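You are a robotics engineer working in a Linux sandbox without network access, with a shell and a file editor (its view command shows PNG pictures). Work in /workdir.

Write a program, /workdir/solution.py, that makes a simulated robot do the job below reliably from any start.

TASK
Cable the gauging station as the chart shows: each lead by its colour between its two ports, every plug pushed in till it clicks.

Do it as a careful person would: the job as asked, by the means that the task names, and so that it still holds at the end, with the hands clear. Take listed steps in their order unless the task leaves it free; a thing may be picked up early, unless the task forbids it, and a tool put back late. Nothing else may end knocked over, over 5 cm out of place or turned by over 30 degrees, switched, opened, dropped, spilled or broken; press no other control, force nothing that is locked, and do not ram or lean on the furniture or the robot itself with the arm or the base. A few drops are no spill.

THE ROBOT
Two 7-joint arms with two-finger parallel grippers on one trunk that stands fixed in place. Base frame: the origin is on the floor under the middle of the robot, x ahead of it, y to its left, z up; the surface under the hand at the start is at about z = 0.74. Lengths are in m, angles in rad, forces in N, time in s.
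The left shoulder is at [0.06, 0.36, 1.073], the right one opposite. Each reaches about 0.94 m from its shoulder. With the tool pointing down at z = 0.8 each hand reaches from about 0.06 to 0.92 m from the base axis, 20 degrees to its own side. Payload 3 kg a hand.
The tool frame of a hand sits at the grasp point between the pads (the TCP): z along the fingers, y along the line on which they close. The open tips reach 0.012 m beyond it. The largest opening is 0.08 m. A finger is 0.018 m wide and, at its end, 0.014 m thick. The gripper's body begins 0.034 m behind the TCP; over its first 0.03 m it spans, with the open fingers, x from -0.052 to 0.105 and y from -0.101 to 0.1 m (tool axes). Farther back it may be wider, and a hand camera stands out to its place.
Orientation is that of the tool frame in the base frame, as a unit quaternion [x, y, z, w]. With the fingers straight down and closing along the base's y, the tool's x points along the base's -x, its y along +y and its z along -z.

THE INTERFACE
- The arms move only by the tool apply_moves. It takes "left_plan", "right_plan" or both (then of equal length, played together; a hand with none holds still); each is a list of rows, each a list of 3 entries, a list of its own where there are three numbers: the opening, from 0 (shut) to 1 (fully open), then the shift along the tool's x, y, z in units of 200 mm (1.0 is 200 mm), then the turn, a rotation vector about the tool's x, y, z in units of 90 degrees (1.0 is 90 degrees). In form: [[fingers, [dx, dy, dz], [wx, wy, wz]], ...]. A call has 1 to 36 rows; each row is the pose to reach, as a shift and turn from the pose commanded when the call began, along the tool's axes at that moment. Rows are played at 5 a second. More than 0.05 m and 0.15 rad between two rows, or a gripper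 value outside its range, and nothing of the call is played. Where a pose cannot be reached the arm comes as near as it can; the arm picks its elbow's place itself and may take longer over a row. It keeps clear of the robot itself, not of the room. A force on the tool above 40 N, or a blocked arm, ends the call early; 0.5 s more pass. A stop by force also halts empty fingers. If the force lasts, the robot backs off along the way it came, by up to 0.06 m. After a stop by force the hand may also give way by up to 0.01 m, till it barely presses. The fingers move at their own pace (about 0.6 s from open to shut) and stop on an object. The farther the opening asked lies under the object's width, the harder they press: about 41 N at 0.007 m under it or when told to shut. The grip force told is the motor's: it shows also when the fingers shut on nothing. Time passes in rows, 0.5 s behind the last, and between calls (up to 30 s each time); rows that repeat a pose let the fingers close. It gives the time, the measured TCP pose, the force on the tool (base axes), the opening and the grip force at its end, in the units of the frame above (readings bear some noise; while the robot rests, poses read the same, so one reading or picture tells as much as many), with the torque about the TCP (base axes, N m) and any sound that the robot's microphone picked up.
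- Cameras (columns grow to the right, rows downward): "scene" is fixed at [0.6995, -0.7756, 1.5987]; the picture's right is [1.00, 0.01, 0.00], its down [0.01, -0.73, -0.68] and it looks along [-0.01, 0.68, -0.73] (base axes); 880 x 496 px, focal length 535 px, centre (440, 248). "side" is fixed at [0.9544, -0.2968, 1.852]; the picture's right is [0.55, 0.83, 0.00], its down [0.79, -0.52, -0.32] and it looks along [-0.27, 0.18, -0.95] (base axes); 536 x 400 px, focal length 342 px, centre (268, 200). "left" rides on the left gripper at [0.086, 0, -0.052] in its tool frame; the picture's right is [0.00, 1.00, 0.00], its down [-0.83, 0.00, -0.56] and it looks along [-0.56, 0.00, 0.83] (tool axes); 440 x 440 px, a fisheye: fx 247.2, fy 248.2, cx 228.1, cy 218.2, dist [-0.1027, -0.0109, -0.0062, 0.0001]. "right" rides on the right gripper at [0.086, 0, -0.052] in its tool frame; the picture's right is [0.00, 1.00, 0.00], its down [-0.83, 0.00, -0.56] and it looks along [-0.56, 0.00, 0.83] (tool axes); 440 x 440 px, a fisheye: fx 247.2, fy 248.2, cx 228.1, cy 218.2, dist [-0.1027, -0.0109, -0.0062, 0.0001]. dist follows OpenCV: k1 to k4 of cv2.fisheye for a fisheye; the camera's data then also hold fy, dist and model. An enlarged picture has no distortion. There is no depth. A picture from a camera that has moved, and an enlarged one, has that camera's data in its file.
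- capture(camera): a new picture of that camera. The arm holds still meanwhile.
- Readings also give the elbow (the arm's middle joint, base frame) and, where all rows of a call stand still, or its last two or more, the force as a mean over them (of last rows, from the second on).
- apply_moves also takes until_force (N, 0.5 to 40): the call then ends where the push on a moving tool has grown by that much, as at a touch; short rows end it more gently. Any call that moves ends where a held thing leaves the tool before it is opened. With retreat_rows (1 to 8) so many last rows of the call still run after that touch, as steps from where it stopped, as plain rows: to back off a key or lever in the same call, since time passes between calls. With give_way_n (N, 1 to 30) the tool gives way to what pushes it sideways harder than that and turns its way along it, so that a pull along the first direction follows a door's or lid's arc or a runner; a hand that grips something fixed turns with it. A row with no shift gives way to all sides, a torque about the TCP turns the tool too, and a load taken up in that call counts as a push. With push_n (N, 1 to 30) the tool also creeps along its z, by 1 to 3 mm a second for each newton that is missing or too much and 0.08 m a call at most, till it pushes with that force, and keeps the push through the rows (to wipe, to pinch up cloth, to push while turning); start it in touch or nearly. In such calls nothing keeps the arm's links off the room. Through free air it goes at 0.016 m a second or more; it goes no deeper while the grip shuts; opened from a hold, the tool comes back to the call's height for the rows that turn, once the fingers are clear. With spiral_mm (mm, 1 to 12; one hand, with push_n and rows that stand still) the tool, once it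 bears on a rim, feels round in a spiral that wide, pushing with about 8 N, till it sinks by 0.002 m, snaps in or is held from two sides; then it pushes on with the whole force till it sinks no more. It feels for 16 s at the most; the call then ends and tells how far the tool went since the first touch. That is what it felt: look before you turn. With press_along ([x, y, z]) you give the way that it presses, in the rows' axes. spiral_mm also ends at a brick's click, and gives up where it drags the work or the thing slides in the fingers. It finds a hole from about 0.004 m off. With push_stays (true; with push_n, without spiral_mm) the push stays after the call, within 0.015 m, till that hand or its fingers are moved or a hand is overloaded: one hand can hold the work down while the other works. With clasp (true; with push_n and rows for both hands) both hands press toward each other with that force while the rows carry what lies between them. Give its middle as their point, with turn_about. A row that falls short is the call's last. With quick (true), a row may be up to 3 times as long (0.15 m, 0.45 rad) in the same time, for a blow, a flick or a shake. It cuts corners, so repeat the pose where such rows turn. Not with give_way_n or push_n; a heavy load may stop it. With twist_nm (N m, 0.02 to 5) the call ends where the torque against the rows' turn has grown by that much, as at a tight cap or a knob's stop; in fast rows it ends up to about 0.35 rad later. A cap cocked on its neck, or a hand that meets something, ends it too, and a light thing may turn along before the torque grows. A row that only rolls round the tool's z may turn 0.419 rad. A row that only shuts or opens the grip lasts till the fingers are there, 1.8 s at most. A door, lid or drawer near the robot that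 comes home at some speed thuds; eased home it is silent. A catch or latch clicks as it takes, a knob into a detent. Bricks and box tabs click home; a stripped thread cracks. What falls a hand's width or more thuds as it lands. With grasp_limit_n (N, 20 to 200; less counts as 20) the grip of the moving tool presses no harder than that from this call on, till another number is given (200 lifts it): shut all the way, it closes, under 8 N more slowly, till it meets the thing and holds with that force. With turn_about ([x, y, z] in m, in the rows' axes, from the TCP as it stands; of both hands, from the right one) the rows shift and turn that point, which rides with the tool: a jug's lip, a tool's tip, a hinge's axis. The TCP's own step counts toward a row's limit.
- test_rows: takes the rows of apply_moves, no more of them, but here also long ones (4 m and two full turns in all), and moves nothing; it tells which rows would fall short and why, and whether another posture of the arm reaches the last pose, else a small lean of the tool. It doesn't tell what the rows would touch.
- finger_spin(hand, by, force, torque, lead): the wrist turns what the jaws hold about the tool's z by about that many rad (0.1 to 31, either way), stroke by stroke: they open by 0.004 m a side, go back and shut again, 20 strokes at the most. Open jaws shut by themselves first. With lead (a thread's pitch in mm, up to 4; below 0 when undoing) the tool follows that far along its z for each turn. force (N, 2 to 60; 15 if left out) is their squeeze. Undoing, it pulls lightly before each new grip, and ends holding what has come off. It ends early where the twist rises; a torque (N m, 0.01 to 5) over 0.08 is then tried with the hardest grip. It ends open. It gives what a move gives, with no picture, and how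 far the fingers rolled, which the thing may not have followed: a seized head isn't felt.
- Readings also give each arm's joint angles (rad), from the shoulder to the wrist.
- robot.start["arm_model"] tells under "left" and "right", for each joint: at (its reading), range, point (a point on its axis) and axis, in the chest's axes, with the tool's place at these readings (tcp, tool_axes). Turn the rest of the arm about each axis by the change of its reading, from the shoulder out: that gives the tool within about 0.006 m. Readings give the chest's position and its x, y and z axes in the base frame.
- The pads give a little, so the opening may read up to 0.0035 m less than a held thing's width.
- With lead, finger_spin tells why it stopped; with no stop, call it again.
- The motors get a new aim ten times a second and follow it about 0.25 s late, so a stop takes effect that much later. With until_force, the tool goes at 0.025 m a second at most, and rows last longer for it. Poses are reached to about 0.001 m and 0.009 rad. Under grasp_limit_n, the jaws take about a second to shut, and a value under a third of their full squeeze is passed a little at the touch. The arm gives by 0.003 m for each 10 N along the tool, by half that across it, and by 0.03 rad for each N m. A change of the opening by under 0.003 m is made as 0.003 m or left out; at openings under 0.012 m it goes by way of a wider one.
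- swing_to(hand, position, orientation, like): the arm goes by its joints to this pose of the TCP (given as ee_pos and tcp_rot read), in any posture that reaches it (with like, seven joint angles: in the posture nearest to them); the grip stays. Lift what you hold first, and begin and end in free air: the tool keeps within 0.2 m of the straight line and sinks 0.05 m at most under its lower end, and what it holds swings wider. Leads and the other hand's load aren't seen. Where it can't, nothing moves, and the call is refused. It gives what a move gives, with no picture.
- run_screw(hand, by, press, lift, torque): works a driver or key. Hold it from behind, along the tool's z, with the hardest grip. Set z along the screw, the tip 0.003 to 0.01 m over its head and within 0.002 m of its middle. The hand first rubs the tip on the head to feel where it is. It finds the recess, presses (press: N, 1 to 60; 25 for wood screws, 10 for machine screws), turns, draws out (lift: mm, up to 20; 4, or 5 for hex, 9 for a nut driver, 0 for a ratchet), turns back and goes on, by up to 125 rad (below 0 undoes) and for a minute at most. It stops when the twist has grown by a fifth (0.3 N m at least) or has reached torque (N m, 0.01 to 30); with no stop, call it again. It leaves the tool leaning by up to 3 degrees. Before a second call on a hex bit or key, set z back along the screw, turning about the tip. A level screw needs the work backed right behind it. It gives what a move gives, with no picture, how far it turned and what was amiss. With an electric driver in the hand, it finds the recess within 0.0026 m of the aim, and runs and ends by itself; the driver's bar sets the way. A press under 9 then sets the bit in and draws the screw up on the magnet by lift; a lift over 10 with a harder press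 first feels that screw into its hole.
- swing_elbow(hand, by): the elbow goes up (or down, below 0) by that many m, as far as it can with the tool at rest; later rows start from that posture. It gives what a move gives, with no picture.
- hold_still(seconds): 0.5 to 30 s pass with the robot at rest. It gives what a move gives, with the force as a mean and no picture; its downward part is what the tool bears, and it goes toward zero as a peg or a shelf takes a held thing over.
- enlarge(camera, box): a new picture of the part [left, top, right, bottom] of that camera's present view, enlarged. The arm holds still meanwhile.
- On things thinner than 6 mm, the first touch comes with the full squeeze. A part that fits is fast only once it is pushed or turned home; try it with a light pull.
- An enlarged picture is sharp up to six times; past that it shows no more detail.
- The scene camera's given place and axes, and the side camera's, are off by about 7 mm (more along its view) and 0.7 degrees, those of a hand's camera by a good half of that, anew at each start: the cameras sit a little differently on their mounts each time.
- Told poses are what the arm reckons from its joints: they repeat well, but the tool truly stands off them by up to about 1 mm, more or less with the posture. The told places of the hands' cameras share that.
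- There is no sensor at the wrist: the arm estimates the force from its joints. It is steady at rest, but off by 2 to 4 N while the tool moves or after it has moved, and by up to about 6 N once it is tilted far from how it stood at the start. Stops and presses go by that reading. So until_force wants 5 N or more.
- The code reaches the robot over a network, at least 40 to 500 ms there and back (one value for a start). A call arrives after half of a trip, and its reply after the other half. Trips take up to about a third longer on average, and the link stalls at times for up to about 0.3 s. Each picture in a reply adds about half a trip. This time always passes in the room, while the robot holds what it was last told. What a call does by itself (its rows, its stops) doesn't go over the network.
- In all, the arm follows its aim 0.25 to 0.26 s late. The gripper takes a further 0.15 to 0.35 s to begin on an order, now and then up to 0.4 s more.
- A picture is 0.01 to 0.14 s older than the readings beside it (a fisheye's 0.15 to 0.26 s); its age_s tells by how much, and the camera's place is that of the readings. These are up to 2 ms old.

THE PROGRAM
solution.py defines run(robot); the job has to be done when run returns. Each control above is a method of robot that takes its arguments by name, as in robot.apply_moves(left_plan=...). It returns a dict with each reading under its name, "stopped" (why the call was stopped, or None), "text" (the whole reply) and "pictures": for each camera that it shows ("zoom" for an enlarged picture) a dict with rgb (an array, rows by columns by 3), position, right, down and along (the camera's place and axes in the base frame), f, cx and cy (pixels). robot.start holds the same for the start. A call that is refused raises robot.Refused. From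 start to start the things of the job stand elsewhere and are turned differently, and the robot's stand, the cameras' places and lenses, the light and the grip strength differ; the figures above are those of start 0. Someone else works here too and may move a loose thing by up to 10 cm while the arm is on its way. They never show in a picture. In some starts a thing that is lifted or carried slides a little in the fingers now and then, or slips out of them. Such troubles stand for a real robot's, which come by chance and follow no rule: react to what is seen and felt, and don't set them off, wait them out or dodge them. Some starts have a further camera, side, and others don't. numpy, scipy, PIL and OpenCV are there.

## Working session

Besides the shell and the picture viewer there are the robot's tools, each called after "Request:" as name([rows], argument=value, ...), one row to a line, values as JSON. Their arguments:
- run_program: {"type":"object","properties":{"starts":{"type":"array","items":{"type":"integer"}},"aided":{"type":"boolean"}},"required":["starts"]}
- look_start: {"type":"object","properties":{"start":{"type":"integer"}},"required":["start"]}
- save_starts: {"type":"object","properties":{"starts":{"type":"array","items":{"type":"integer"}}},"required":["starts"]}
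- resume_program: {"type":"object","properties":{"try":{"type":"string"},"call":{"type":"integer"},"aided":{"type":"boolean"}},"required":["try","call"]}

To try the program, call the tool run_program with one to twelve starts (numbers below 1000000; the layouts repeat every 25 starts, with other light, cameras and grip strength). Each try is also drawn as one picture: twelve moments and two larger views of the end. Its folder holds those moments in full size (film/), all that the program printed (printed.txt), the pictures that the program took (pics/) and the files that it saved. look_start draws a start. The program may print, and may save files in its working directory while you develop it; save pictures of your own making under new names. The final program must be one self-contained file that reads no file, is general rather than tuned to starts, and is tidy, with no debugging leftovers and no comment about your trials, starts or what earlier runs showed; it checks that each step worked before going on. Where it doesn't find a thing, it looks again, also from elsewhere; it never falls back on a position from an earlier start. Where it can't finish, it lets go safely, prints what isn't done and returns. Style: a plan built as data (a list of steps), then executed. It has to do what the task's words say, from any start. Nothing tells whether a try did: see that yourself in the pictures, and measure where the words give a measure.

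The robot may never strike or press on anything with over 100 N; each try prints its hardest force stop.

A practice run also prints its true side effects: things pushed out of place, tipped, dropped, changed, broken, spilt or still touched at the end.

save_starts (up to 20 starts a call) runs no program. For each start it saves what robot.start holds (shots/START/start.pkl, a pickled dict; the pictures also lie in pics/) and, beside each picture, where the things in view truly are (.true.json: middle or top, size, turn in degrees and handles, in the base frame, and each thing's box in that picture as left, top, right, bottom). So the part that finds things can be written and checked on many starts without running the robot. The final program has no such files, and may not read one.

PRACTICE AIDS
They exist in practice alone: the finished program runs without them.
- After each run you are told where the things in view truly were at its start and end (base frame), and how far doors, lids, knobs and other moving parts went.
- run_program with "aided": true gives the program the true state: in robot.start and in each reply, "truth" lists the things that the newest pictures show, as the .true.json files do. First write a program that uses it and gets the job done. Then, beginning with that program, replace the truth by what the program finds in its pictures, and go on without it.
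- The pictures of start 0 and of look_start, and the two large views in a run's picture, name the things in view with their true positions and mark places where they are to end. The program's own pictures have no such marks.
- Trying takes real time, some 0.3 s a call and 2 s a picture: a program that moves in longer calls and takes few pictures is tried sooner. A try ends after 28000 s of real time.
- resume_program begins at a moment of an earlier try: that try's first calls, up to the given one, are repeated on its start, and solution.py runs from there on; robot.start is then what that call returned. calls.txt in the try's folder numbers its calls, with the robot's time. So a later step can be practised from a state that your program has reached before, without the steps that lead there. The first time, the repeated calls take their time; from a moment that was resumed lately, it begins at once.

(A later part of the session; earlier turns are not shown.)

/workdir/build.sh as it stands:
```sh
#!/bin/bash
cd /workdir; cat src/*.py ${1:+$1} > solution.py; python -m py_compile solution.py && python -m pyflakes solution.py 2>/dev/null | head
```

```bash
cd /workdir && grep -v "seat\|fit\|NOTE" runs/026_start32/trace.txt | cut -c1-110 | head -30; python mkresume.py 024_start43 348
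```

```text
14 PICK haul  left red[22.0 189.0 2.2] y0 t0.0 c7.7 loose 0/1 views 7 t 942
19   grip s0 lean-0 pitch0 op26 gap0.0 depth2.2 [-107.6 202.0 2.2]
23   FAILED in grasp the fingers don't hold the plug op 0.0 [-107.6 201.9 12.9]
45   FAILED in next_task no loose plug is within reach op 79.6 [-359.2 -529.2 340.1]
59 PICK haul  left red[22.0 188.0 2.2] y0 t0.0 c8.7 loose 0/1 views 7 t 1029
64   grip s0 lean-0 pitch0 op26 gap0.0 depth2.2 [-107.7 202.1 2.2]
67    ! row 11: touch  F [ 0. -1.  0.]
68   FAILED in grasp the fingers don't hold the plug op 0.0 [-108.2 201.9 12.8]
90   FAILED in next_task no loose plug is within reach op 79.6 [-362.2 -526.0 343.6]
104 PICK haul  left red[22.0 189.0 2.2] y0 t0.0 c9.7 loose 0/1 views 7 t 1117
109   grip s0 lean-0 pitch0 op20 gap0.0 depth2.2 [-87.6 203.7 2.2]
112    ! row 11: touch  F [1. 1. 2.]
113   FAILED in grasp the fingers don't hold the plug op 0.0 [-87.7 203.3 17.2]
123    !  heard: thud F [-0. -0. -0.]
124 PICK plug_in CH 3 left red[-54.8 -86.5 7.2] y-87 t0.0 c1.4 loose 1/1 views 2 t 1156
126   FAILED in plug_in no room for the fingers op 79.8 [-68.3 -24.6 187.5]
130 PICK shift  left red[-55.1 -86.3 7.2] y-87 t0.0 c4.6 loose 1/1 views 2 t 1165
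134   grip s0 lean12 pitch0 op20 gap0.0 depth2.3 [-56.9 -128.9 7.2]
138   FAILED in grasp the fingers don't hold the plug op 0.0 [-59.2 -129.2 17.6]
149 PICK shift  left red[-53.7 -85.3 7.2] y-86 t0.0 c5.5 loose 1/1 views 2 t 1204
153   grip s0 lean0 pitch0 op26 gap0.0 depth2.2 [-113.6 62.1 2.2]
157   off [0.6 -0.4 0.7] op 3.2
157   draw_out 0.05
158    ! row 9: touch  F [ 6. -3.  1.]
158   FAILED in carry the left hand was held up op 3.2 [-137.9 78.7 18.7]
169 PICK plug_in CH 3 left red[-60.0 -81.4 7.2] y-81 t0.0 c6.6 loose 1/1 views 2 t 1245
174   grip s-14 lean12 pitch0 op20 gap0.0 depth7.0 
178   FAILED in grasp the fingers don't hold the plug op 0.0 [-68.0 -73.3 16.8]
189 PICK plug_in CH 3 left red[-89.9 -87.8 7.2] y-48 t0.0 c0.0 loose 1/1 views 2 t 1285
194   grip s-5 lean0 pitch0 op26 gap1.5 depth6.9 
dict_keys(['LENGTH', 'DATA', 'BORE', 'CH 4', 'PRINT', 'CH 1', 'DIAM', 'RUN-OUT', 'CH 2'])
```

Request:
resume_program(try="024_start43", call=348)

```text
start 43: the program ran to its end; ended at 1340 s after 222 calls; force stops 0; side effects: none; picture: runs/027_start43/film.png
truly, at the start (base frame, m): red lead middle [0.673, 0.117, 0.745]; red plug middle [0.598, -0.012, 0.747], turned -21.0 degrees; red plug middle [0.628, -0.026, 0.748], turned 65.0 degrees; yellow lead middle [0.65, 0.121, 0.745]; yellow plug middle [0.694, -0.029, 0.747], turned 23.0 degrees; yellow plug middle [0.733, 0.001, 0.747], turned 15.0 degrees; blue lead middle [0.572, 0.245, 0.743]; blue plug middle [0.559, 0.092, 0.747], turned -3.0 degrees; blue plug middle [0.586, 0.099, 0.748], turned 82.0 degrees; green lead middle [0.527, -0.265, 0.741]; green plug middle [0.557, -0.117, 0.747], turned 0.0 degrees; green plug middle [0.597, -0.131, 0.747], turned -67.0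 degrees; black lead middle [0.745, -0.362, 0.743]; black plug middle [0.71, -0.215, 0.747], turned 3.0 degrees; black plug middle [0.752, -0.211, 0.747], turned 3.0 degrees
truly, at the end (base frame, m): red lead middle [0.656, 0.079, 0.769]; red plug middle [0.76, -0.07, 0.774], turned 89.0 degrees; red plug middle [0.76, 0.235, 0.774], turned 91.0 degrees; yellow lead middle [0.648, 0.11, 0.756]; yellow plug middle [0.76, 0.026, 0.774], turned 88.0 degrees; yellow plug middle [0.76, 0.185, 0.774], turned -89.0 degrees; blue lead middle [0.628, 0.038, 0.753]; blue plug middle [0.76, -0.022, 0.774], turned -87.0 degrees; blue plug middle [0.76, 0.135, 0.774], turned 42.0 degrees; green lead middle [0.626, -0.198, 0.754]; green plug middle [0.76, -0.275, 0.774], turned -86.0 degrees; green plug middle [0.76, -0.118, 0.774], turned -130.0 degrees; black lead middle [0.638, -0.28, 0.759]; black plug middle [0.76, -0.395, 0.774], turned -88.0 degrees; black plug middle [0.76, -0.166, 0.774], turned -14.0 degrees
seated 10 calls 219 real 228
```

```bash
cd /workdir && grep -v "seat\|fit\|NOTE" runs/027_start43/trace.txt | cut -c1-110 | head -40
```

```text
14 PICK haul  left red[-288.0 188.5 2.2] y180 t0.0 c8.0 loose 0/1 views 7 t 839
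19   grip s0 lean0 pitch0 op44 gap-6.0 depth6.0 [-275.0 188.0 0.0]
23   FAILED in grasp the fingers don't hold the plug op 0.0 [-274.9 188.2 6.2]
44 PICK haul  left red[-288.0 224.0 2.2] y180 t0.0 c8.0 loose 0/1 views 7 t 891
48   grip s0 lean0 pitch0 op44 gap-6.0 depth6.0 [-275.0 216.0 0.0]
52   FAILED in grasp the fingers don't hold the plug op 0.0 [-275.8 216.2 5.8]
73 PICK haul  right red[-288.0 240.5 2.2] y180 t0.0 c9.0 loose 0/1 views 7 t 942
78   grip s0 lean0 pitch0 op44 gap-6.0 depth6.0 [-275.0 241.5 0.0]
82   off [-0.1 0.2 -0.1] op 1.9
84    !  right hand out of reach, approached as far as the arm can: row 3 (row 3: the arm is stretched; short 
85    !  right hand out of reach, approached as far as the arm can: row 1 (row 1: the arm is stretched; short 
85   FAILED in carry the right hand was held up op 1.9 [-156.5 290.4 125.0]
87    !  right hand out of reach, approached as far as the arm can: row 22 (row 22: the arm is stretched; shor
96 PICK plug_in CH 3 left red[-213.9 257.4 7.2] y-115 t0.0 c1.5 loose 1/1 views 2 t 997
99   FAILED in plug_in no room for the fingers op 79.9 [-153.3 263.6 182.1]
101 PICK shift  left red[-214.9 256.6 7.2] y-115 t0.0 c4.3 loose 1/1 views 1 t 1008
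105   grip s0 lean0 pitch0 op26 gap4.8 depth2.4 [-205.9 275.8 7.2]
109   off [-0.3 -0.3 0.5] op 3.2
109   draw_out 0.05
110   spot [-182.0 160.1 18.3]
123 PICK plug_in CH 3 left red[-212.2 179.7 7.2] y-81 t0.0 c0.4 loose 1/1 views 1 t 1066
128   grip s-5 lean0 pitch8 op26 gap1.5 depth7.1 
132   off [-0.1 -0.3 0.7] op 14.3
134    ! row 16: the held thing left the tool  F [-0.  1.  1.]
134   FAILED in carry the left hand was held up op 0.0 [-179.9 112.8 70.7]
142 PICK plug_in CH 3 right red[-199.7 163.1 7.2] y-59 t0.0 c1.7 loose 1/1 views 1 t 1109
148   grip s4 lean0 pitch0 op26 gap1.5 depth5.6 
152   off [-1.0 0.0 -0.5] op 14.3
156   held d [-2.2 -1.5 1.4] tip [-2.2 -1.6 0.9] t-1.1 agree [0.99 0.8 ] 
159    ! row 3: sank went: [0.0081, 0.0001, 0.0002] heard: snap F [-2.  0.  0.]
173 PUSH_AGAIN DIAM red[-20.2 303.5 34.1] y0 t0.0
176   grip s-8 lean0 pitch0 op26 gap0.0 depth7.0 
180   off [0.3 0.7 0.7] op 14.0
181    !  went: [0.0005, -0.0001, 0.0] F [-9.  7.  2.]
182 PUSH_AGAIN LENGTH yellow[-20.2 255.5 34.1] y0 t0.0
187   grip s-8 lean0 pitch0 op26 gap0.0 depth7.0 
191   off [0.6 -0.7 0.0] op 14.6
192    !  went: [0.0004, 0.0, 0.0001] F [-11.  -2.   3.]
193 PUSH_AGAIN BORE green[-20.0 -205.6 34.1] y0 t0.0
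199   grip s-8 lean0 pitch0 op26 gap0.0 depth7.0 
```

```bash
cd /workdir && ls && wc -l src/*.py && cat build.sh && cat src/70_job.py
```

```text
__pycache__
a.py
build.sh
cal0.pkl
dev.py
dev_collect.py
dev_log.py
ed.py
lib0.py
mkresume.py
mont.py
pics
runs
shots
showlog.py
solution.py
src
src_bak_023
start0
summ.py
t1.py
t2.py
t3.py
t4.py
t5.py
t6.py
t7.py
t8.py
t9.py
tally.py
tile.py
tr.py
v
  104 src/10_base.py
   78 src/15_shapes.py
  149 src/20_arm.py
  111 src/30_station.py
  224 src/40_plugs.py
  104 src/45_chart.py
  187 src/50_grips.py
  526 src/70_job.py
 1483 total
#!/bin/bash
cd /workdir; cat src/*.py ${1:+$1} > solution.py; python -m py_compile solution.py && python -m pyflakes solution.py 2>/dev/null | head
# ------------------------------------------------------------------------------------------------- the job

Step = namedtuple("Step", "colour port")
Task = namedtuple("Task", "cost action arm plug port")

CARRY_HEIGHT, SKIM_HEIGHT, CLEAR_OF_BOXES, SAG = 0.075, 0.034, -0.115, 0.0006

# The least and most opening of fingers that hold a plug by its body, and that hold any part of a lead.
HELD_OPENING, ANY_HOLD = (0.0115, 0.0158), (0.0012, 0.019)

SURVEY_PLACES = [(-0.14, 0.13), (-0.14, -0.13), (-0.16, 0.33), (-0.16, -0.3), (-0.26, 0.12), (-0.26, -0.12),
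                 (-0.07, 0.0)]


def shade(plug, port):
    """How much a cord that runs from this port would be in the way of the plug."""
    return np.exp(-((plug.centre[1] - PORTS[port]) / 0.045) ** 2) * (1.0 + 3.0 * ramp(plug.centre[0], -0.13, -0.09))


def fenced_in(plug, ends):
    """How surely a cord between two ends, given by their y, would run over the plug or shut it in."""
    beyond = max(min(ends) - plug.centre[1], plug.centre[1] - max(ends))
    return ramp(beyond, 0.02, -0.02) * ramp(plug.centre[0], -0.17, -0.11)


def at_height(pose, height):
    return pose.shifted((height - pose.p[2]) * Z)


def backed_off(pose, x=CLEAR_OF_BOXES):
    """The pose, drawn back from the boxes to this x if it is nearer to them."""
    return pose.shifted(min(x - pose.p[0], 0.0) * X)


def spacing(plug, other):
    return np.linalg.norm(other.centre - plug.centre)


def apart_from(plug, plugs):
    return [other for other in plugs if spacing(plug, other) > 0.01]


class Job:
    """The plan, what is known of the plugs, and the ways to handle them."""

    def __init__(self, robot):
        self.arms = {hand: Arm(robot, hand, self.listen) for hand in SIDES}
        self.arm = self.grasped = None
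        self.plan = []
        self.seated, self.doubtful, self.pushes = {}, [], dict.fromkeys(PORTS, 0)
        self.sights, self.loose = [], []
        self.setbacks, self.misses, self.shifts = [], [], dict.fromkeys(COLOURS, 0)
        self.clicked = self.popped = False

    def listen(self, sounds):
        self.clicked |= "snap" in sounds
        self.popped |= "pop" in sounds

    # Getting about

    def rise(self, arm):
        """Takes the hand up and away from the boxes."""
        pose = arm.pose
        if pose.p[2] < 0.08:
            arm.move(at_height(pose, 0.085), step=0.008)
        if pose.p[2] < 0.15:
            arm.stay(FULL_OPENING, rows=2)
            arm.move(at_height(backed_off(pose, -0.09), 0.17), step=0.02)

    def park(self, arm):
        if not arm.parked:
            self.rise(arm)
            aside = arm.station.inverse() @ Pose(np.array([0.42, arm.side * 0.5, 1.08]), attitude())
            if not arm.move(aside):
                arm.swing(aside)
            arm.parked = True

    def use(self, arm):
        """Makes this the working arm, with the other one out of its way."""
        for other in self.arms.values():
            if other is not arm:
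                self.park(other)
        self.arm = arm
        return arm

    def locate(self, hand):
        find_station(self.use(self.arms[hand]))

    # Looking

    def make_plan(self, hand):
        wiring = read_chart(self.use(self.arms[hand]))
        self.plan = [Step(colour, port) for colour, ports in wiring.items() for port in ports]

    def sight(self, view):
        return Sight(view, self.arm, [seated_plug(colour, port) for port, colour in self.seated.items()])

    def look_down(self, target, height, radius):
        self.rise(self.arm)
        self.arm.go(self.arm.pose_over(target, height), opening=FULL_OPENING, rest=2)
        return self.arm.look(target, radius)

    def missing(self, colour):
        return 2 - list(self.seated.values()).count(colour)

    def spot(self, sight):
        """The loose plugs in a sight, each with its score."""
        return [found for colour in COLOURS if self.missing(colour) for found in spot_plugs(sight, colour)]

    def survey(self):
        """Finds the loose plugs, from more places while some are missing. Gives each with its best sight."""
        self.sights, found = [], []
        for x, y in SURVEY_PLACES:
            latest = self.sight(self.look_down(np.array([x, self.arm.side * y, 0.0]), 0.34, 0.19))
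            self.sights.append(latest)
            found += [(score - 0.02 * len(self.setbacks_at(plug)), plug, latest) for score, plug in self.spot(latest)]
            kept, self.loose = [], []
            for score, plug, sight in sorted(found, key=lambda item: -item[0]):
                wanted = sum(other.colour == plug.colour for other in self.loose) < self.missing(plug.colour)
                if wanted and len(apart_from(plug, self.loose)) == len(self.loose):
                    kept.append((score, plug, sight))
                    self.loose.append(plug)
            if sum(score > 0.62 for score, _, _ in kept) == len(self.plan):
                break
        return [(plug, sight) for _, plug, sight in kept]

    def measure(self, plug, cord=0.0):
        """Looks at the plug and so much of its cord. Gives it as measured, the sight, and the other plugs there."""
        sight = self.sight(self.look_down(plug.at(-0.3 * cord), 0.25, 0.085 + 0.3 * cord))
        found = [other for _, other in self.spot(sight)]
        same = [other for other in found if other.colour == plug.colour and spacing(plug, other) < 0.018]
        plug = fit_lying([sight], same[0] if same else plug)
        if not same and agreement(sight, plug)[0] < 0.55:
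            raise Failed("the plug has moved")
        return plug, sight, apart_from(plug, found)

    def inspect(self):
        """Looks at the seated plugs. One that is gone goes back on the plan; one that stands out is pushed home."""
        self.park(self.arm)
        self.popped = False
        standing_out = []
        for hand, first, last in [("left", 0, 3), ("left", 3, 6), ("right", 6, 8), ("right", 8, 10)]:
            ports = list(PORTS)[first:last]
            if self.seated.keys().isdisjoint(ports):
                continue
            middle = np.mean([port_point(port) for port in ports], axis=0) - 0.03 * X
            arm = self.use(self.arms[hand])
            sight = Sight(self.look_down(middle, 0.24, 0.085), arm, boxes=[])
            for port in filter(self.seated.get, ports):
                seated = seated_plug(self.seated[port], port)
                plug = fit_seated(sight, seated)
                out = seated.centre[0] - plug.centre[0]
                bare = ring_match(sight.view, port_point(port), 0.003, 0.003, 0.0004)[0].max() > 0.85
                if bare or out < -0.006 or agreement(sight, plug)[0] < 0.35:
                    self.plan.append(Step(self.seated.pop(port), port))
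                elif out > 0.0003 + 0.001 * self.pushes[port]:
                    standing_out.append((plug, port))
        self.doubtful = [port for _, port in standing_out]
        for plug, port in standing_out:
            self.pushes[port] += 1
            self.attempt(Task(0.0, self.push_again, self.arm, plug, port))

    # Deciding what comes next

    def setbacks_at(self, plug):
        """The earlier tasks that left a plug of this colour unseated here."""
        return [task for task in self.setbacks if task.plug.colour == plug.colour and spacing(plug, task.plug) < 0.03]

    def tolerance(self, plug):
        """The cost up to which a grip counts as good. It grows each time that making room has been tried."""
        return 1.7 + 0.5 * self.shifts[plug.colour]

    def harm(self, plug, port):
        """How much this plug, once in the port, would hinder the rest. An inner port pushes its twin to the edge."""
        others = apart_from(plug, self.loose)
        twins = [other for other in others if other.colour == plug.colour]
        ends = [PORTS[name] for name, colour in self.seated.items() if colour == plug.colour]
        ends += [PORTS[port]] + [twin.centre[1] for twin in twins]
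        return (sum(shade(other, port) for other in others)
                + sum(1.5 * fenced_in(other, ends) for other in others if other.colour != plug.colour)
                + sum(1.5 + 4.0 * ramp(twin.centre[0], -0.12, -0.2) for twin in twins if port in READOUT_PORTS))

    def tasks_for(self, plug, sight):
        """What can be done with this plug: plugging it in where its grip is good enough, else making room for it."""
        ports = [step.port for step in self.plan if step.colour == plug.colour]
        others = apart_from(plug, self.loose)
        clutter = Clutter(sight, plug, self.misses)
        ranked = firm_grips(plug, clutter)
        worry = 0.8 * len(self.setbacks_at(plug))
        tasks, good = [], False
        for arm, port in product(self.arms.values(), ports):
            choice = choose_grip(arm, ranked, others, self.seated, port)
            if choice:
                poor = choice[0] + worry > self.tolerance(plug)
                good |= not poor
                cost = choice[0] + worry + self.harm(plug, port) + 3.0 * poor
                tasks.append(Task(cost, self.plug_in, arm, plug, port))
        for arm in [] if good else self.arms.values():
            if plug.centre[0] > -0.075 and sweep_pose(arm, plug, self.seated, self.misses):
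                in_lane = any(abs(other.centre[1] - plug.centre[1]) < 0.05 and -0.125 < other.centre[0] < plug.centre[0]
                              for other in others)
                tasks.append(Task(1.5 + 2.5 * in_lane + 1.5 * worry, self.sweep, arm, plug, None))
            choice = choose_grip(arm, loose_grips(sight, plug, clutter), others, self.seated)
            if choice:
                tasks.append(Task(2.5 + choice[0] + worry, self.shift, arm, plug, None))
        return tasks

    def rescues(self, colour):
        """Ways to haul in a lead that runs off the open bench while one of its plugs is nowhere to be seen."""
        if sum(plug.colour == colour for plug in self.loose) >= self.missing(colour):
            return []
        tasks = []
        for sight in self.sights:
            ends = stray_ends(sight, colour)
            for end, arm in product(ends, self.arms.values()):
                choice = choose_grip(arm, stray_grips(sight, end, self.misses), self.loose, self.seated)
                if choice:
                    in_loop = any(0.0 < spacing(end, other) < 0.08 for other in ends)
                    cost = 6.0 + choice[0] + 2.0 * in_loop + len(self.setbacks_at(end))
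                    tasks.append(Task(cost, self.haul, arm, end, None))
        return tasks

    def next_task(self):
        """The task that is easiest now and leaves the least in the way of the rest."""
        def cost(task):
            urgency = (0.3 * sum(shade(task.plug, step.port) for step in self.plan)
                       + 6.0 * ramp(task.plug.centre[0] - BENCH_EDGE, 0.09, 0.0) ** 2
                       + 2.0 * ramp(task.plug.centre[0], -0.09, -0.05))
            repeats = sum((old.action, old.arm) == (task.action, task.arm) for old in self.setbacks_at(task.plug))
            return task.cost - urgency + 0.6 * repeats + 0.4 * (task.arm is not self.arm)

        tasks = [task for plug, sight in self.survey() for task in self.tasks_for(plug, sight)]
        tasks += [task for colour in COLOURS for task in self.rescues(colour)]
        if not tasks:
            self.use(next(arm for arm in self.arms.values() if arm is not self.arm))
            raise Failed("no loose plug is within reach")
        return min(tasks, key=cost)

    def free_spot(self, plug):
        """The hand's pose that lays the held plug down where the bench is clear."""
        arm, pose = self.arm, self.arm.pose
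        spots = [Plug(plug.colour, np.array([x, plug.centre[1] + by, AXIS_HEIGHT + 0.0015]), yaw, plug.tilt)
                 for x, by, yaw in product(np.arange(-0.2, -0.11, 0.02), np.arange(-0.14, 0.15, 0.02),
                                           (-1.1, -0.5, 0.0, 0.5, 1.1))]
        along, across = np.mgrid[-0.04:0.04:0.003, -0.032:0.033:0.003].reshape(2, -1)
        points = np.array([spot.at(along, across) for spot in spots])
        crowding = np.min([np.where(sight.shows(points), sight.view.sample(sight.anything, points), 1.0)
                           for sight in self.sights], axis=0).mean(axis=1)
        anchors = [port_point(port) - 0.05 * X for port, colour in self.seated.items() if colour == plug.colour]

        def cost(index):
            spot = spots[index]
            return (12 * crowding[index] + len(self.setbacks_at(spot))
                    + 15 * max(-0.16 - spot.centre[0], 0.0) + 3 * max(abs(spot.centre[1]) - 0.12, 0.0)
                    + 2 * spacing(plug, spot) + 0.2 * abs(spot.yaw) + 0.15 * abs(wrap(spot.yaw - plug.yaw))
                    + sum(20 * max(np.linalg.norm(spot.at(TAIL) - anchor) - 0.3, 0.0) for anchor in anchors))

        hold = level_pose(*plug.centre, plug.yaw).inverse() @ pose
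        for index in sorted(range(len(spots)), key=cost):
            goal = level_pose(*spots[index].centre, spots[index].yaw) @ hold
            if goal.p[0] > BENCH_EDGE + 0.03 and arm.reaches(goal) and hand_fits(goal, CLEAR_OPENING, self.seated):
                return goal
        return at_height(backed_off(pose), 0.016)

    # Handling a plug

    def hover(self, pose):
        """Brings the open hand over a pose near the bench."""
        above = pose @ level_pose(0.0, 0.0, -0.05, 0.0)
        self.arm.go(at_height(backed_off(above, -0.09), 0.15))
        self.arm.go(above, step=0.02, rest=2)

    def lower(self, pose):
        """Goes down to the pose, or till the fingers touch."""
        if self.arm.move(pose @ level_pose(0.0, 0.0, -0.012, 0.0), step=0.003, until_force=7):
            self.arm.move(pose, step=0.0011, until_force=6)

    def grasp(self, place, grip, openings=HELD_OPENING):
        """Shuts the fingers on the place, which is remembered as a miss unless they hold it."""
        arm = self.arm
        arm.stay(grip.opening)
        self.lower(grip.pose(place))
        self.grasped = arm.pose
        self.misses.append(place.at(grip.along))
        if arm.pose.inverse().apply(place.at(grip.along))[2] > FINGER_END + 0.008 * (place.centre[2] < 0.004):
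            raise Failed("the fingers met something")
        arm.stay(0.0, rows=4)
        self.check_hold(*openings)
        self.misses.pop()

    def check_hold(self, least, most):
        if not least < self.arm.read("opening") < most:
            raise Failed("the fingers don't hold the plug")

    def carry(self, *goals):
        self.arm.go(*goals, step=0.005, until_force=12)
        self.check_hold(*ANY_HOLD)

    def lay_down(self, plug):
        """Lays the held plug down in the clear and lets go of it."""
        arm = self.arm
        goal = self.free_spot(plug)
        lifted = at_height(arm.pose, max(arm.pose.p[2], goal.p[2] + 0.04))
        self.carry(lifted, backed_off(lifted), at_height(goal, lifted.p[2]))
        self.lower(goal)
        self.release()

    def release(self):
        """Lets go, and opens wide where the hand took hold: a cord that it has caught on a finger slips off there."""
        arm = self.arm
        arm.stay(max(arm.read("opening") + 0.01, CLEAR_OPENING))
        if arm.pose.p[2] < SKIM_HEIGHT:
            arm.move(at_height(arm.pose, SKIM_HEIGHT), step=0.004)
        if self.grasped:
            back = at_height(backed_off(self.grasped, -0.1), SKIM_HEIGHT)
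            if hand_fits(back, arm.opening, self.seated):
                arm.move(back, step=0.005, until_force=8)
        widest = (opening for opening in (FULL_OPENING, 0.06, 0.04) if hand_fits(arm.pose, opening, self.seated))
        arm.stay(next(widest, arm.opening))

    def sweep(self, plug, _):
        """Draws a plug that lies too near the boxes away from them."""
        arm = self.arm
        plug = self.measure(plug)[0]
        pose = sweep_pose(arm, plug, self.seated, self.misses)
        if pose is None:
            raise Failed("no room behind the plug")
        end = -0.092 - 0.025 * min(self.shifts[plug.colour], 2)
        self.misses.append(pose.p)
        arm.stay(0.002)
        self.hover(pose)
        arm.go(pose.shifted(0.03 * Z), step=0.004, until_force=8)
        arm.move(pose, step=0.0015, until_force=6)
        start = arm.pose.shifted(0.001 * Z)
        arm.move(start, start.shifted((end - start.p[0]) * X + 0.002 * Z), step=0.004, until_force=18)
        arm.move(arm.pose.shifted(0.004 * X + 0.004 * Z))

    def shift(self, plug, _):
        """Pulls a plug out from among others and lays it down in the clear."""
        arm = self.arm
        plug, sight, others = self.measure(plug, cord=0.15)
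        choice = choose_grip(arm, loose_grips(sight, plug, Clutter(sight, plug, self.misses)), others, self.seated)
        if not choice:
            raise Failed("no room for the fingers")
        _, place, grip = choice
        self.hover(grip.pose(place))
        self.grasp(place, grip, ANY_HOLD)
        offset = place.centre - plug.centre
        self.draw_out(plug.axis if offset @ plug.axis > -0.008 else place.axis * np.sign(place.axis @ offset), 0.05)
        self.lay_down(plug.moved(arm.pose @ grip.pose(place).inverse()))

    def haul(self, end, _):
        """Takes a stray end by its cord and brings it back to the open bench."""
        arm = self.arm
        sight = self.sight(self.look_down(end.at(TAIL - 0.04), 0.25, 0.11))
        ends = [other for other in stray_ends(sight, end.colour) if spacing(end, other) < 0.02]
        choice = ends and choose_grip(arm, stray_grips(sight, ends[0], self.misses), self.loose, self.seated)
        if not choice:
            raise Failed("the cord has moved")
        _, place, grip = choice
        self.hover(grip.pose(place))
        self.grasp(place, grip, ANY_HOLD)
        self.grasped = None
        if end.centre[0] < BENCH_EDGE:
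            self.lift_over_edge(end)
        else:
            self.draw_out(-X, 0.1)
        self.let_go()

    def lift_over_edge(self, end):
        """Lifts the held cord till what hung from it is over the bench, and trails it along the boxes."""
        arm = self.arm
        y = next((PORTS[port] for port, colour in self.seated.items() if colour == end.colour), end.centre[1])
        turned = attitude(-arm.side * 1.4)
        arm.move(at_height(arm.pose, 0.04), Pose(np.array([-0.12, y, 0.15]), attitude()),
                 Pose(np.array([-0.03, y, 0.215]), attitude(pitch=0.2)), step=0.005, until_force=9)
        self.carry(Pose(np.array([-0.09, y - arm.side * 0.06, 0.2]), turned),
                   Pose(np.array([-0.11, y - arm.side * 0.15, 0.07]), turned))

    def draw_out(self, direction, most):
        """Slides what the hand holds along the bench, out from under any cord, as far as there is room."""
        for length in np.arange(most, 0.0, -0.01):
            goal = self.arm.pose.shifted(length * direction * [1, 1, 0] + 0.003 * Z)
            if goal.p[0] > BENCH_EDGE + 0.03 and self.arm.reaches(goal) and hand_fits(goal, 0.014, self.seated):
                return self.carry(goal)

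    def plug_in(self, plug, port):
        """Measures a lying plug from two heights, picks it up and seats it."""
        arm = self.arm
        rough, top, others = self.measure(plug)
        clutter = Clutter(top, rough, self.misses)
        choice = choose_grip(arm, firm_grips(rough, clutter), others, self.seated, port)
        if not choice or choice[0] > self.tolerance(plug) + 0.4 + 0.8 * len(self.setbacks_at(plug)):
            raise Failed("no room for the fingers")
        grip = choice[2]
        self.hover(grip.pose(rough))
        near = self.sight(arm.look(rough.centre, 0.055))
        plug = fit_lying([top, near], rough)
        if min(agreement(near, plug)[0] / 0.7, agreement(top, plug)[0] / 0.8) < agreement(top, rough)[0]:
            raise Failed("the plug has moved")
        self.grasp(plug, grip)
        grasped = arm.pose
        if any(clutter.at(rough, along, grip.opening)[2] > 0.4 for along in (0.014, 0.024)):
            self.draw_out(-plug.axis, 0.04)
        lifted = arm.pose.shifted(0.035 * Z)
        self.carry(lifted, at_height(backed_off(lifted), CARRY_HEIGHT))
        self.insert(plug.moved(arm.pose @ grasped.inverse()), port)

    def insert(self, plug, port):
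        """Takes the held plug to the port and pushes it in till it clicks."""
        arm = self.arm
        lean = port_lean(arm, arm.pose, plug, port, self.seated) or 0.0
        for force, spiral in [(20, 4), (26, 7)]:
            before = arm.pose
            self.carry(pose_at_port(before, plug, port, lean).shifted([-0.105, 0.0, 0.025]))
            arm.stay(0.0, rows=2)
            self.check_hold(*HELD_OPENING)
            before, plug = arm.pose, plug.moved(arm.pose @ before.inverse())
            plug = fit_held(Sight(arm.look(plug.centre, 0.04), arm, boxes=[], vividness=0.25), plug, before)
            seat = pose_at_port(before, plug, port, lean).shifted(SAG * Z)
            self.carry(seat.shifted([-0.033, 0.0, 0.012]), seat.shifted(-0.027 * X))
            self.clicked = False
            arm.move(seat.shifted(-0.0155 * X), step=0.0015, until_force=6)
            self.push_home(force, spiral)
            if self.clicked:
                self.seated[port] = plug.colour
                self.plan.remove(Step(plug.colour, port))
                self.doubtful = list(self.seated)
                arm.stay(CLEAR_OPENING)
                return
            arm.go(arm.pose.shifted(-0.03 * X), step=0.002)
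            plug = plug.moved(arm.pose @ before.inverse())
        self.lay_down(plug)
        raise Failed("the plug did not click")

    def push_home(self, force, spiral):
        self.check_hold(*HELD_OPENING)
        self.arm.stay(0.0, push_n=force, spiral_mm=spiral, press_along=self.arm.pose.r.inv().apply(X).tolist())

    def push_again(self, plug, port):
        """Takes a plug that a tug on its cord has drawn out a little, and pushes it home."""
        grips = [(0.0, plug, Grip(-0.008, lean, 0.0, CLEAR_OPENING, 0.0))
                 for lean in np.radians([0, 5, -5, 10, -10, 14, -14])]
        for arm in sorted(self.arms.values(), key=lambda arm: -arm.side * (PORTS[port] + 0.02)):
            choice = choose_grip(arm, grips, [], self.seated.keys() - {port})
            if choice:
                self.rise(self.use(arm))
                self.hover(choice[2].pose(plug))
                try:
                    self.grasp(plug, choice[2])
                    self.push_home(24, 1)
                finally:
                    arm.stay(CLEAR_OPENING)
                return
        raise Failed("the port is out of reach")

    def let_go(self):
        """Lowers what the hand may still hold to the bench, and opens it."""
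        arm = self.arm
        if arm.opening == 0.0:
            if arm.read("opening") > 0.0012 and arm.pose.p[2] > 0.025:
                arm.move(backed_off(arm.pose), step=0.005, until_force=12)
                self.lower(at_height(arm.pose, 0.018))
            self.release()

    # Working through the plan

    def attempt(self, task):
        """Does the task. If it fails, the hand lets go and the setback is remembered."""
        try:
            self.use(task.arm)
            task.action(task.plug, task.port)
            if task.port is None:
                self.shifts[task.plug.colour] += 1
                self.setbacks.append(task)
        except Failed as failure:
            print(f"Trying again: {failure}.")
            self.setbacks.append(task)
            self.let_go()

    def connect(self, patience):
        """Works off the plan, and gives up after so many tries in a row that seat no plug."""
        idle, fewest = 0, len(self.plan)
        while self.plan or self.doubtful or self.popped:
            if idle > patience:
                raise Failed("too many tries have failed")
            try:
                if self.popped or not self.plan:
                    self.inspect()
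                else:
                    self.attempt(self.next_task())
            except Failed as failure:
                print(f"Trying again: {failure}.")
                self.park(self.arm)
            idle, fewest = (0, len(self.plan)) if len(self.plan) < fewest else (idle + 1, fewest)

    def withdraw(self):
        """Lets go and takes both hands clear of the station."""
        for arm in sorted(self.arms.values(), key=lambda arm: arm is not self.arm):
            self.arm = arm
            try:
                self.let_go()
                self.park(arm)
            except Failed as failure:
                print(f"Not done: clearing the {arm.hand} hand, as {failure}.")


STAGES = [("finding the ports with the right hand", Job.locate, "right"),
          ("reading the chart", Job.make_plan, "right"),
          ("finding the ports with the left hand", Job.locate, "left"),
          ("connecting the leads", Job.connect, 24)]


def run(robot):
    job = Job(robot)
    for name, stage, argument in STAGES:
        try:
            stage(job, argument)
        except Failed as failure:
            print(f"Not done: {name}, as {failure}.")
            break
    job.withdraw()
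    for step in job.plan:
        print(f"Not done: the {step.colour} lead is not in {step.port}.")
    if job.doubtful:
        print(f"Not checked: whether the plugs in {', '.join(job.doubtful)} are still fully home.")
```

```bash
cd /workdir && cat src/50_grips.py
```

```text
# ---------------------------------------------------------------------------------------- choosing a grip

# Points on the gripper's body, its camera and the wrist, in the tool frame.
HAND = np.vstack([block((-x, 0.0, x), np.linspace(-0.1, 0.1, 41), [z])
                  for x, z in [(0.018, -0.0375), (0.022, -0.05), (0.026, -0.064), (0.031, -0.1)]]
                 + [block((-0.052, -0.041, -0.031), (-0.018, 0.0, 0.018), (-0.085, -0.048)),
                    block((0.079, 0.098, 0.117), (-0.013, 0.0, 0.013), (-0.081, -0.043)),
                    lattice(0.0, np.outer((-0.11, -0.15, -0.19), Z), 0.05 * CIRCLE).reshape(-1, 3)])


def finger_points(opening):
    """Points on the ends and along the edges of both fingers, in the tool frame."""
    across = opening / 2 + np.linspace(0.0, FINGER_THICKNESS, 4)
    ends = block(np.linspace(-FINGER_HALF_WIDTH, FINGER_HALF_WIDTH, 5), np.r_[across, -across], [FINGER_END])
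    return np.vstack([ends] + [part[:4] + share * (part[4:] - part[:4])
                               for part in finger_blocks(opening) for share in (0.33, 0.67, 1.0)])


def gap_to_blocks(points, blocks):
    blocks = np.array(blocks)
    beyond = np.maximum(blocks.min(axis=1) - points[:, None], points[:, None] - blocks.max(axis=1))
    return (np.linalg.norm(np.maximum(beyond, 0.0), axis=2) + np.minimum(beyond.max(axis=2), 0.0)).min()


def gap_to_plug(points, plug):
    """The least distance from the points to the plug's surface."""
    ends = np.array([end for section in SECTIONS for end in section[1:]])
    spine = np.arange(TAIL, TIP, 0.002)
    radii = np.interp(spine, *ends.T)
    return (np.linalg.norm(points[:, None] - plug.at(spine), axis=2) - radii).min()


def hand_fits(pose, opening, ports):
    """Whether the hand keeps clear of the station and the plugs in these ports, and its body of the bench."""
    body, fingers = pose.apply(HAND), pose.apply(finger_points(opening))
    plugs = [block((-0.058, 0.0), PORTS[port] + np.array([-0.009, 0.009]), (0.0, 0.043)) for port in ports]
    return body[:, 2].min() > 0.018 and gap_to_blocks(np.vstack([body, fingers]), BOXES + FITTINGS + plugs) > 0.002


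class Grip(namedtuple("Grip", "along lean pitch opening gap")):
    """Where the fingers take a plug, how the hand is tilted, how far it opens and how high its tips stay."""

    def pose(self, plug):
        turn = attitude(plug.yaw, self.pitch + plug.tilt, self.lean)
        up = attitude(plug.yaw, plug.tilt, self.lean).apply(-Z)
        point = plug.at(self.along)
        tips = block((-FINGER_HALF_WIDTH, FINGER_HALF_WIDTH), np.array([-1, 1]) * (self.opening / 2 + FINGER_THICKNESS),
                     [FINGER_END])
        lowest = point[2] + turn.apply(tips)[:, 2].min()
        return Pose(point + max((self.gap - lowest) / up[2], 0.005) * up, turn)

    def depth(self, plug):
        """How far the fingers' ends reach past the plug's axis."""
        return FINGER_END / np.cos(self.pitch) - np.linalg.norm(self.pose(plug).p - plug.at(self.along))


def pose_at_port(pose, plug, port, lean=0.0):
    """The hand's pose that seats the plug, which it holds as it does at the given pose."""
    def frame(plug, lean):
        return Pose(plug.centre, Rotation.from_euler("ZYX", [plug.yaw, -plug.tilt, lean]))

    down = frame(plug, 0.0).r.inv().apply(pose.r.apply(Z))
    return frame(seated_plug(plug.colour, port), lean) @ frame(plug, np.arctan2(down[1], -down[2])).inverse() @ pose


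def port_lean(arm, pose, plug, port, taken):
    """The least lean of the hand with which this arm can seat the plug, or None."""
    for lean in np.radians([0, 5, 10, 14]) * -arm.side:
        goal = pose_at_port(pose, plug, port, lean)
        if arm.reaches(goal.shifted(0.005 * X)) and hand_fits(goal, CLEAR_OPENING, taken):
            return lean
    return None


class Clutter:
    """What a sight from above shows on and beside a plug, and where the fingers have been held up before."""

    def __init__(self, sight, plug, misses):
        own = draw_plug(sight.blank(), sight.view, plug, swell=0.0015) > 0
        body = draw_plug(sight.blank(), sight.view, plug, swell=-0.0015) == LEAD
        shares = dict(sight.shares, black=cv2.morphologyEx(sight.shares["black"], cv2.MORPH_OPEN, sight.disc(0.0015)))
        foreign = sum(share for colour, share in shares.items() if colour != plug.colour)
        self.view, self.misses = sight.view, misses
        self.beside = np.minimum(sum(shares.values()), 1.0) * ~own
        self.upon = np.minimum(foreign, 1.0) * body
        self.raised = np.zeros_like(self.beside)
        for seated in sight.seated:
            near = sight.blank()
            fill_hull(near, sight.view.project(seated.at(TAIL) + 0.09 * CIRCLE), 1)
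            self.raised += shares[seated.colour] * near * (~own | (seated.colour != plug.colour))

    def at(self, place, along, opening):
        """For fingers that open so far there: how many cords lie in their way, how many of these hang in the air
        from a seated plug, and how surely one crosses the place."""
        across = np.arange(-30, 31) / 1000.0
        points = place.at(*np.meshgrid(along + np.arange(-10, 11) / 1000.0, across, indexing="ij"))
        beside, raised, upon = (self.view.sample(layer, points).sum(axis=0)
                                for layer in (self.beside, self.raised, self.upon))
        covered = np.abs(across) <= opening / 2 + FINGER_THICKNESS
        flanks = [beside[np.abs(side * across - 0.011) < 0.0025].sum() / 22 for side in (-1, 1)]
        return (min(beside[covered & (np.abs(across) > 0.0045)].sum() / 90, 1.5), min(raised[covered].sum() / 90, 1.5),
                min(max(min(flanks), upon.sum() / 45), 1.0))


def count_near(point, points, reach=0.012):
    return sum(np.linalg.norm((other - point)[:2]) < reach for other in points)


def rank_grips(place, clutter, alongs):
    """The ways to take hold at these places along a plug or cord, each with its cost, best first."""
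    away = -1.0 if np.sin(place.yaw) > 0 else 1.0
    middle = np.median(alongs)
    own_costs = [30 * abs(along - middle) + 1.2 * count_near(place.at(along), clutter.misses) for along in alongs]
    leans, pitches = np.radians([0, 5, 8, 10, 12, 14]), np.radians([0, 8, 15])
    ranked = []
    for opening in (CLEAR_OPENING, 0.020):
        crowding = [clutter.at(place, along, opening) for along in alongs]
        for lean, pitch, gap in product(leans, pitches, (0.0, 0.0015, 0.0048)):
            grip = Grip(middle, away * lean, pitch, opening, gap)
            depth = grip.depth(place)
            cost = (2.0 * ramp(depth, 0.005, 0.0) ** 2 + lean + 2 * pitch
                    + 0.2 * (opening < CLEAR_OPENING) + 0.2 * (gap == 0.0))
            weights = (0.3 if gap > 0.004 else 1.5, 1.0, 2.5)
            ranked += [(cost + own_cost + np.dot(weights, cords), place, grip._replace(along=along))
                       for along, own_cost, cords in zip(alongs, own_costs, crowding) if depth > 0.0005]
    return sorted(ranked, key=lambda item: item[0])


def firm_grips(plug, clutter):
    """The ranked grips by which a plug can be pushed into a port."""
    return rank_grips(plug, clutter, np.arange(-14, 5, 3) / 1000.0)


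def loose_grips(sight, plug, clutter):
    """The ranked grips by which a plug can be pulled aside: anywhere from its pin to its cord, either way round."""
    places = [Plug(plug.colour, plug.at(along), plug.yaw, 0.0)
              for along in (0.033, 0.029, 0.013, 0.005, -0.004, -0.013, -0.022)]
    ranked = [(cost + 8 * np.linalg.norm(place.centre - plug.centre), turned, grip)
              for place in places + trace_cord(sight, plug)[3::2]
              for turned in (place, place._replace(yaw=wrap(place.yaw + np.pi)))
              for cost, _, grip in rank_grips(turned, clutter, [0.0])]
    return sorted(ranked, key=lambda item: item[0])


def stray_grips(sight, end, misses):
    """The ranked grips on the cord of a stray end, with the hand facing the boxes."""
    clutter = Clutter(sight, end, misses)
    places = [place._replace(yaw=np.arctan(np.tan(place.yaw))) for place in trace_cord(sight, end)[2:22:2]]
    ranked = [(cost + 0.15 * index, place, grip) for index, place in enumerate(places)
              for cost, _, grip in rank_grips(place, clutter, [0.0])]
    if places and end.centre[0] < BENCH_EDGE:
        overhang = Plug(end.colour, np.array([BENCH_EDGE - 0.015, end.centre[1], 0.0]), 0.0, 0.0)
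        ranked.append((1.2 * count_near(overhang.centre, misses), overhang, Grip(0.0, 0.0, 0.0, 0.044, -0.006)))
    return sorted(ranked, key=lambda item: item[0])


def choose_grip(arm, ranked, others, taken, port=None):
    """The first of the ranked grips that this arm can make, and seat the plug with if a port is named; else None."""
    leans = {}
    for cost, place, grip in ranked:
        pose = grip.pose(place)
        if not arm.reaches(pose):
            continue
        if port:
            if grip.pitch not in leans:
                leans[grip.pitch] = port_lean(arm, pose, place, port, taken)
            if leans[grip.pitch] is None:
                continue
        fingers = pose.apply(finger_points(grip.opening))
        near = [other for other in others if np.linalg.norm(other.centre - pose.p) < 0.08]
        if all(gap_to_plug(fingers, other) > 0.0008 for other in near) and hand_fits(pose, grip.opening, taken):
            return cost + ramp(abs(arm.twist(pose)), 2.0, 2.8), place, grip
    return None


def sweep_pose(arm, plug, taken, misses):
    """Where the shut fingers fit between the boxes and the plug or its cord, to draw it away from them; else None."""
    options = []
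    for x, along in product(np.arange(-0.014, plug.centre[0] + 0.008, -0.003),
                            (-0.003, -0.015, 0.01, -0.025, 0.022, 0.033, -0.04, -0.055, -0.07)):
        pose = Pose(np.array([x, plug.at(along)[1], 0.0155]), attitude(pitch=0.26))
        if arm.reaches(pose) and hand_fits(pose, 0.0, taken):
            gap = gap_to_plug(pose.apply(finger_points(0.0)), plug)
            options.append((0.2 * abs(along + 0.003) - min(gap, 0.003) + 0.005 * count_near(pose.p, misses), pose))
    return min(options, key=lambda option: option[0])[1] if options else None
```

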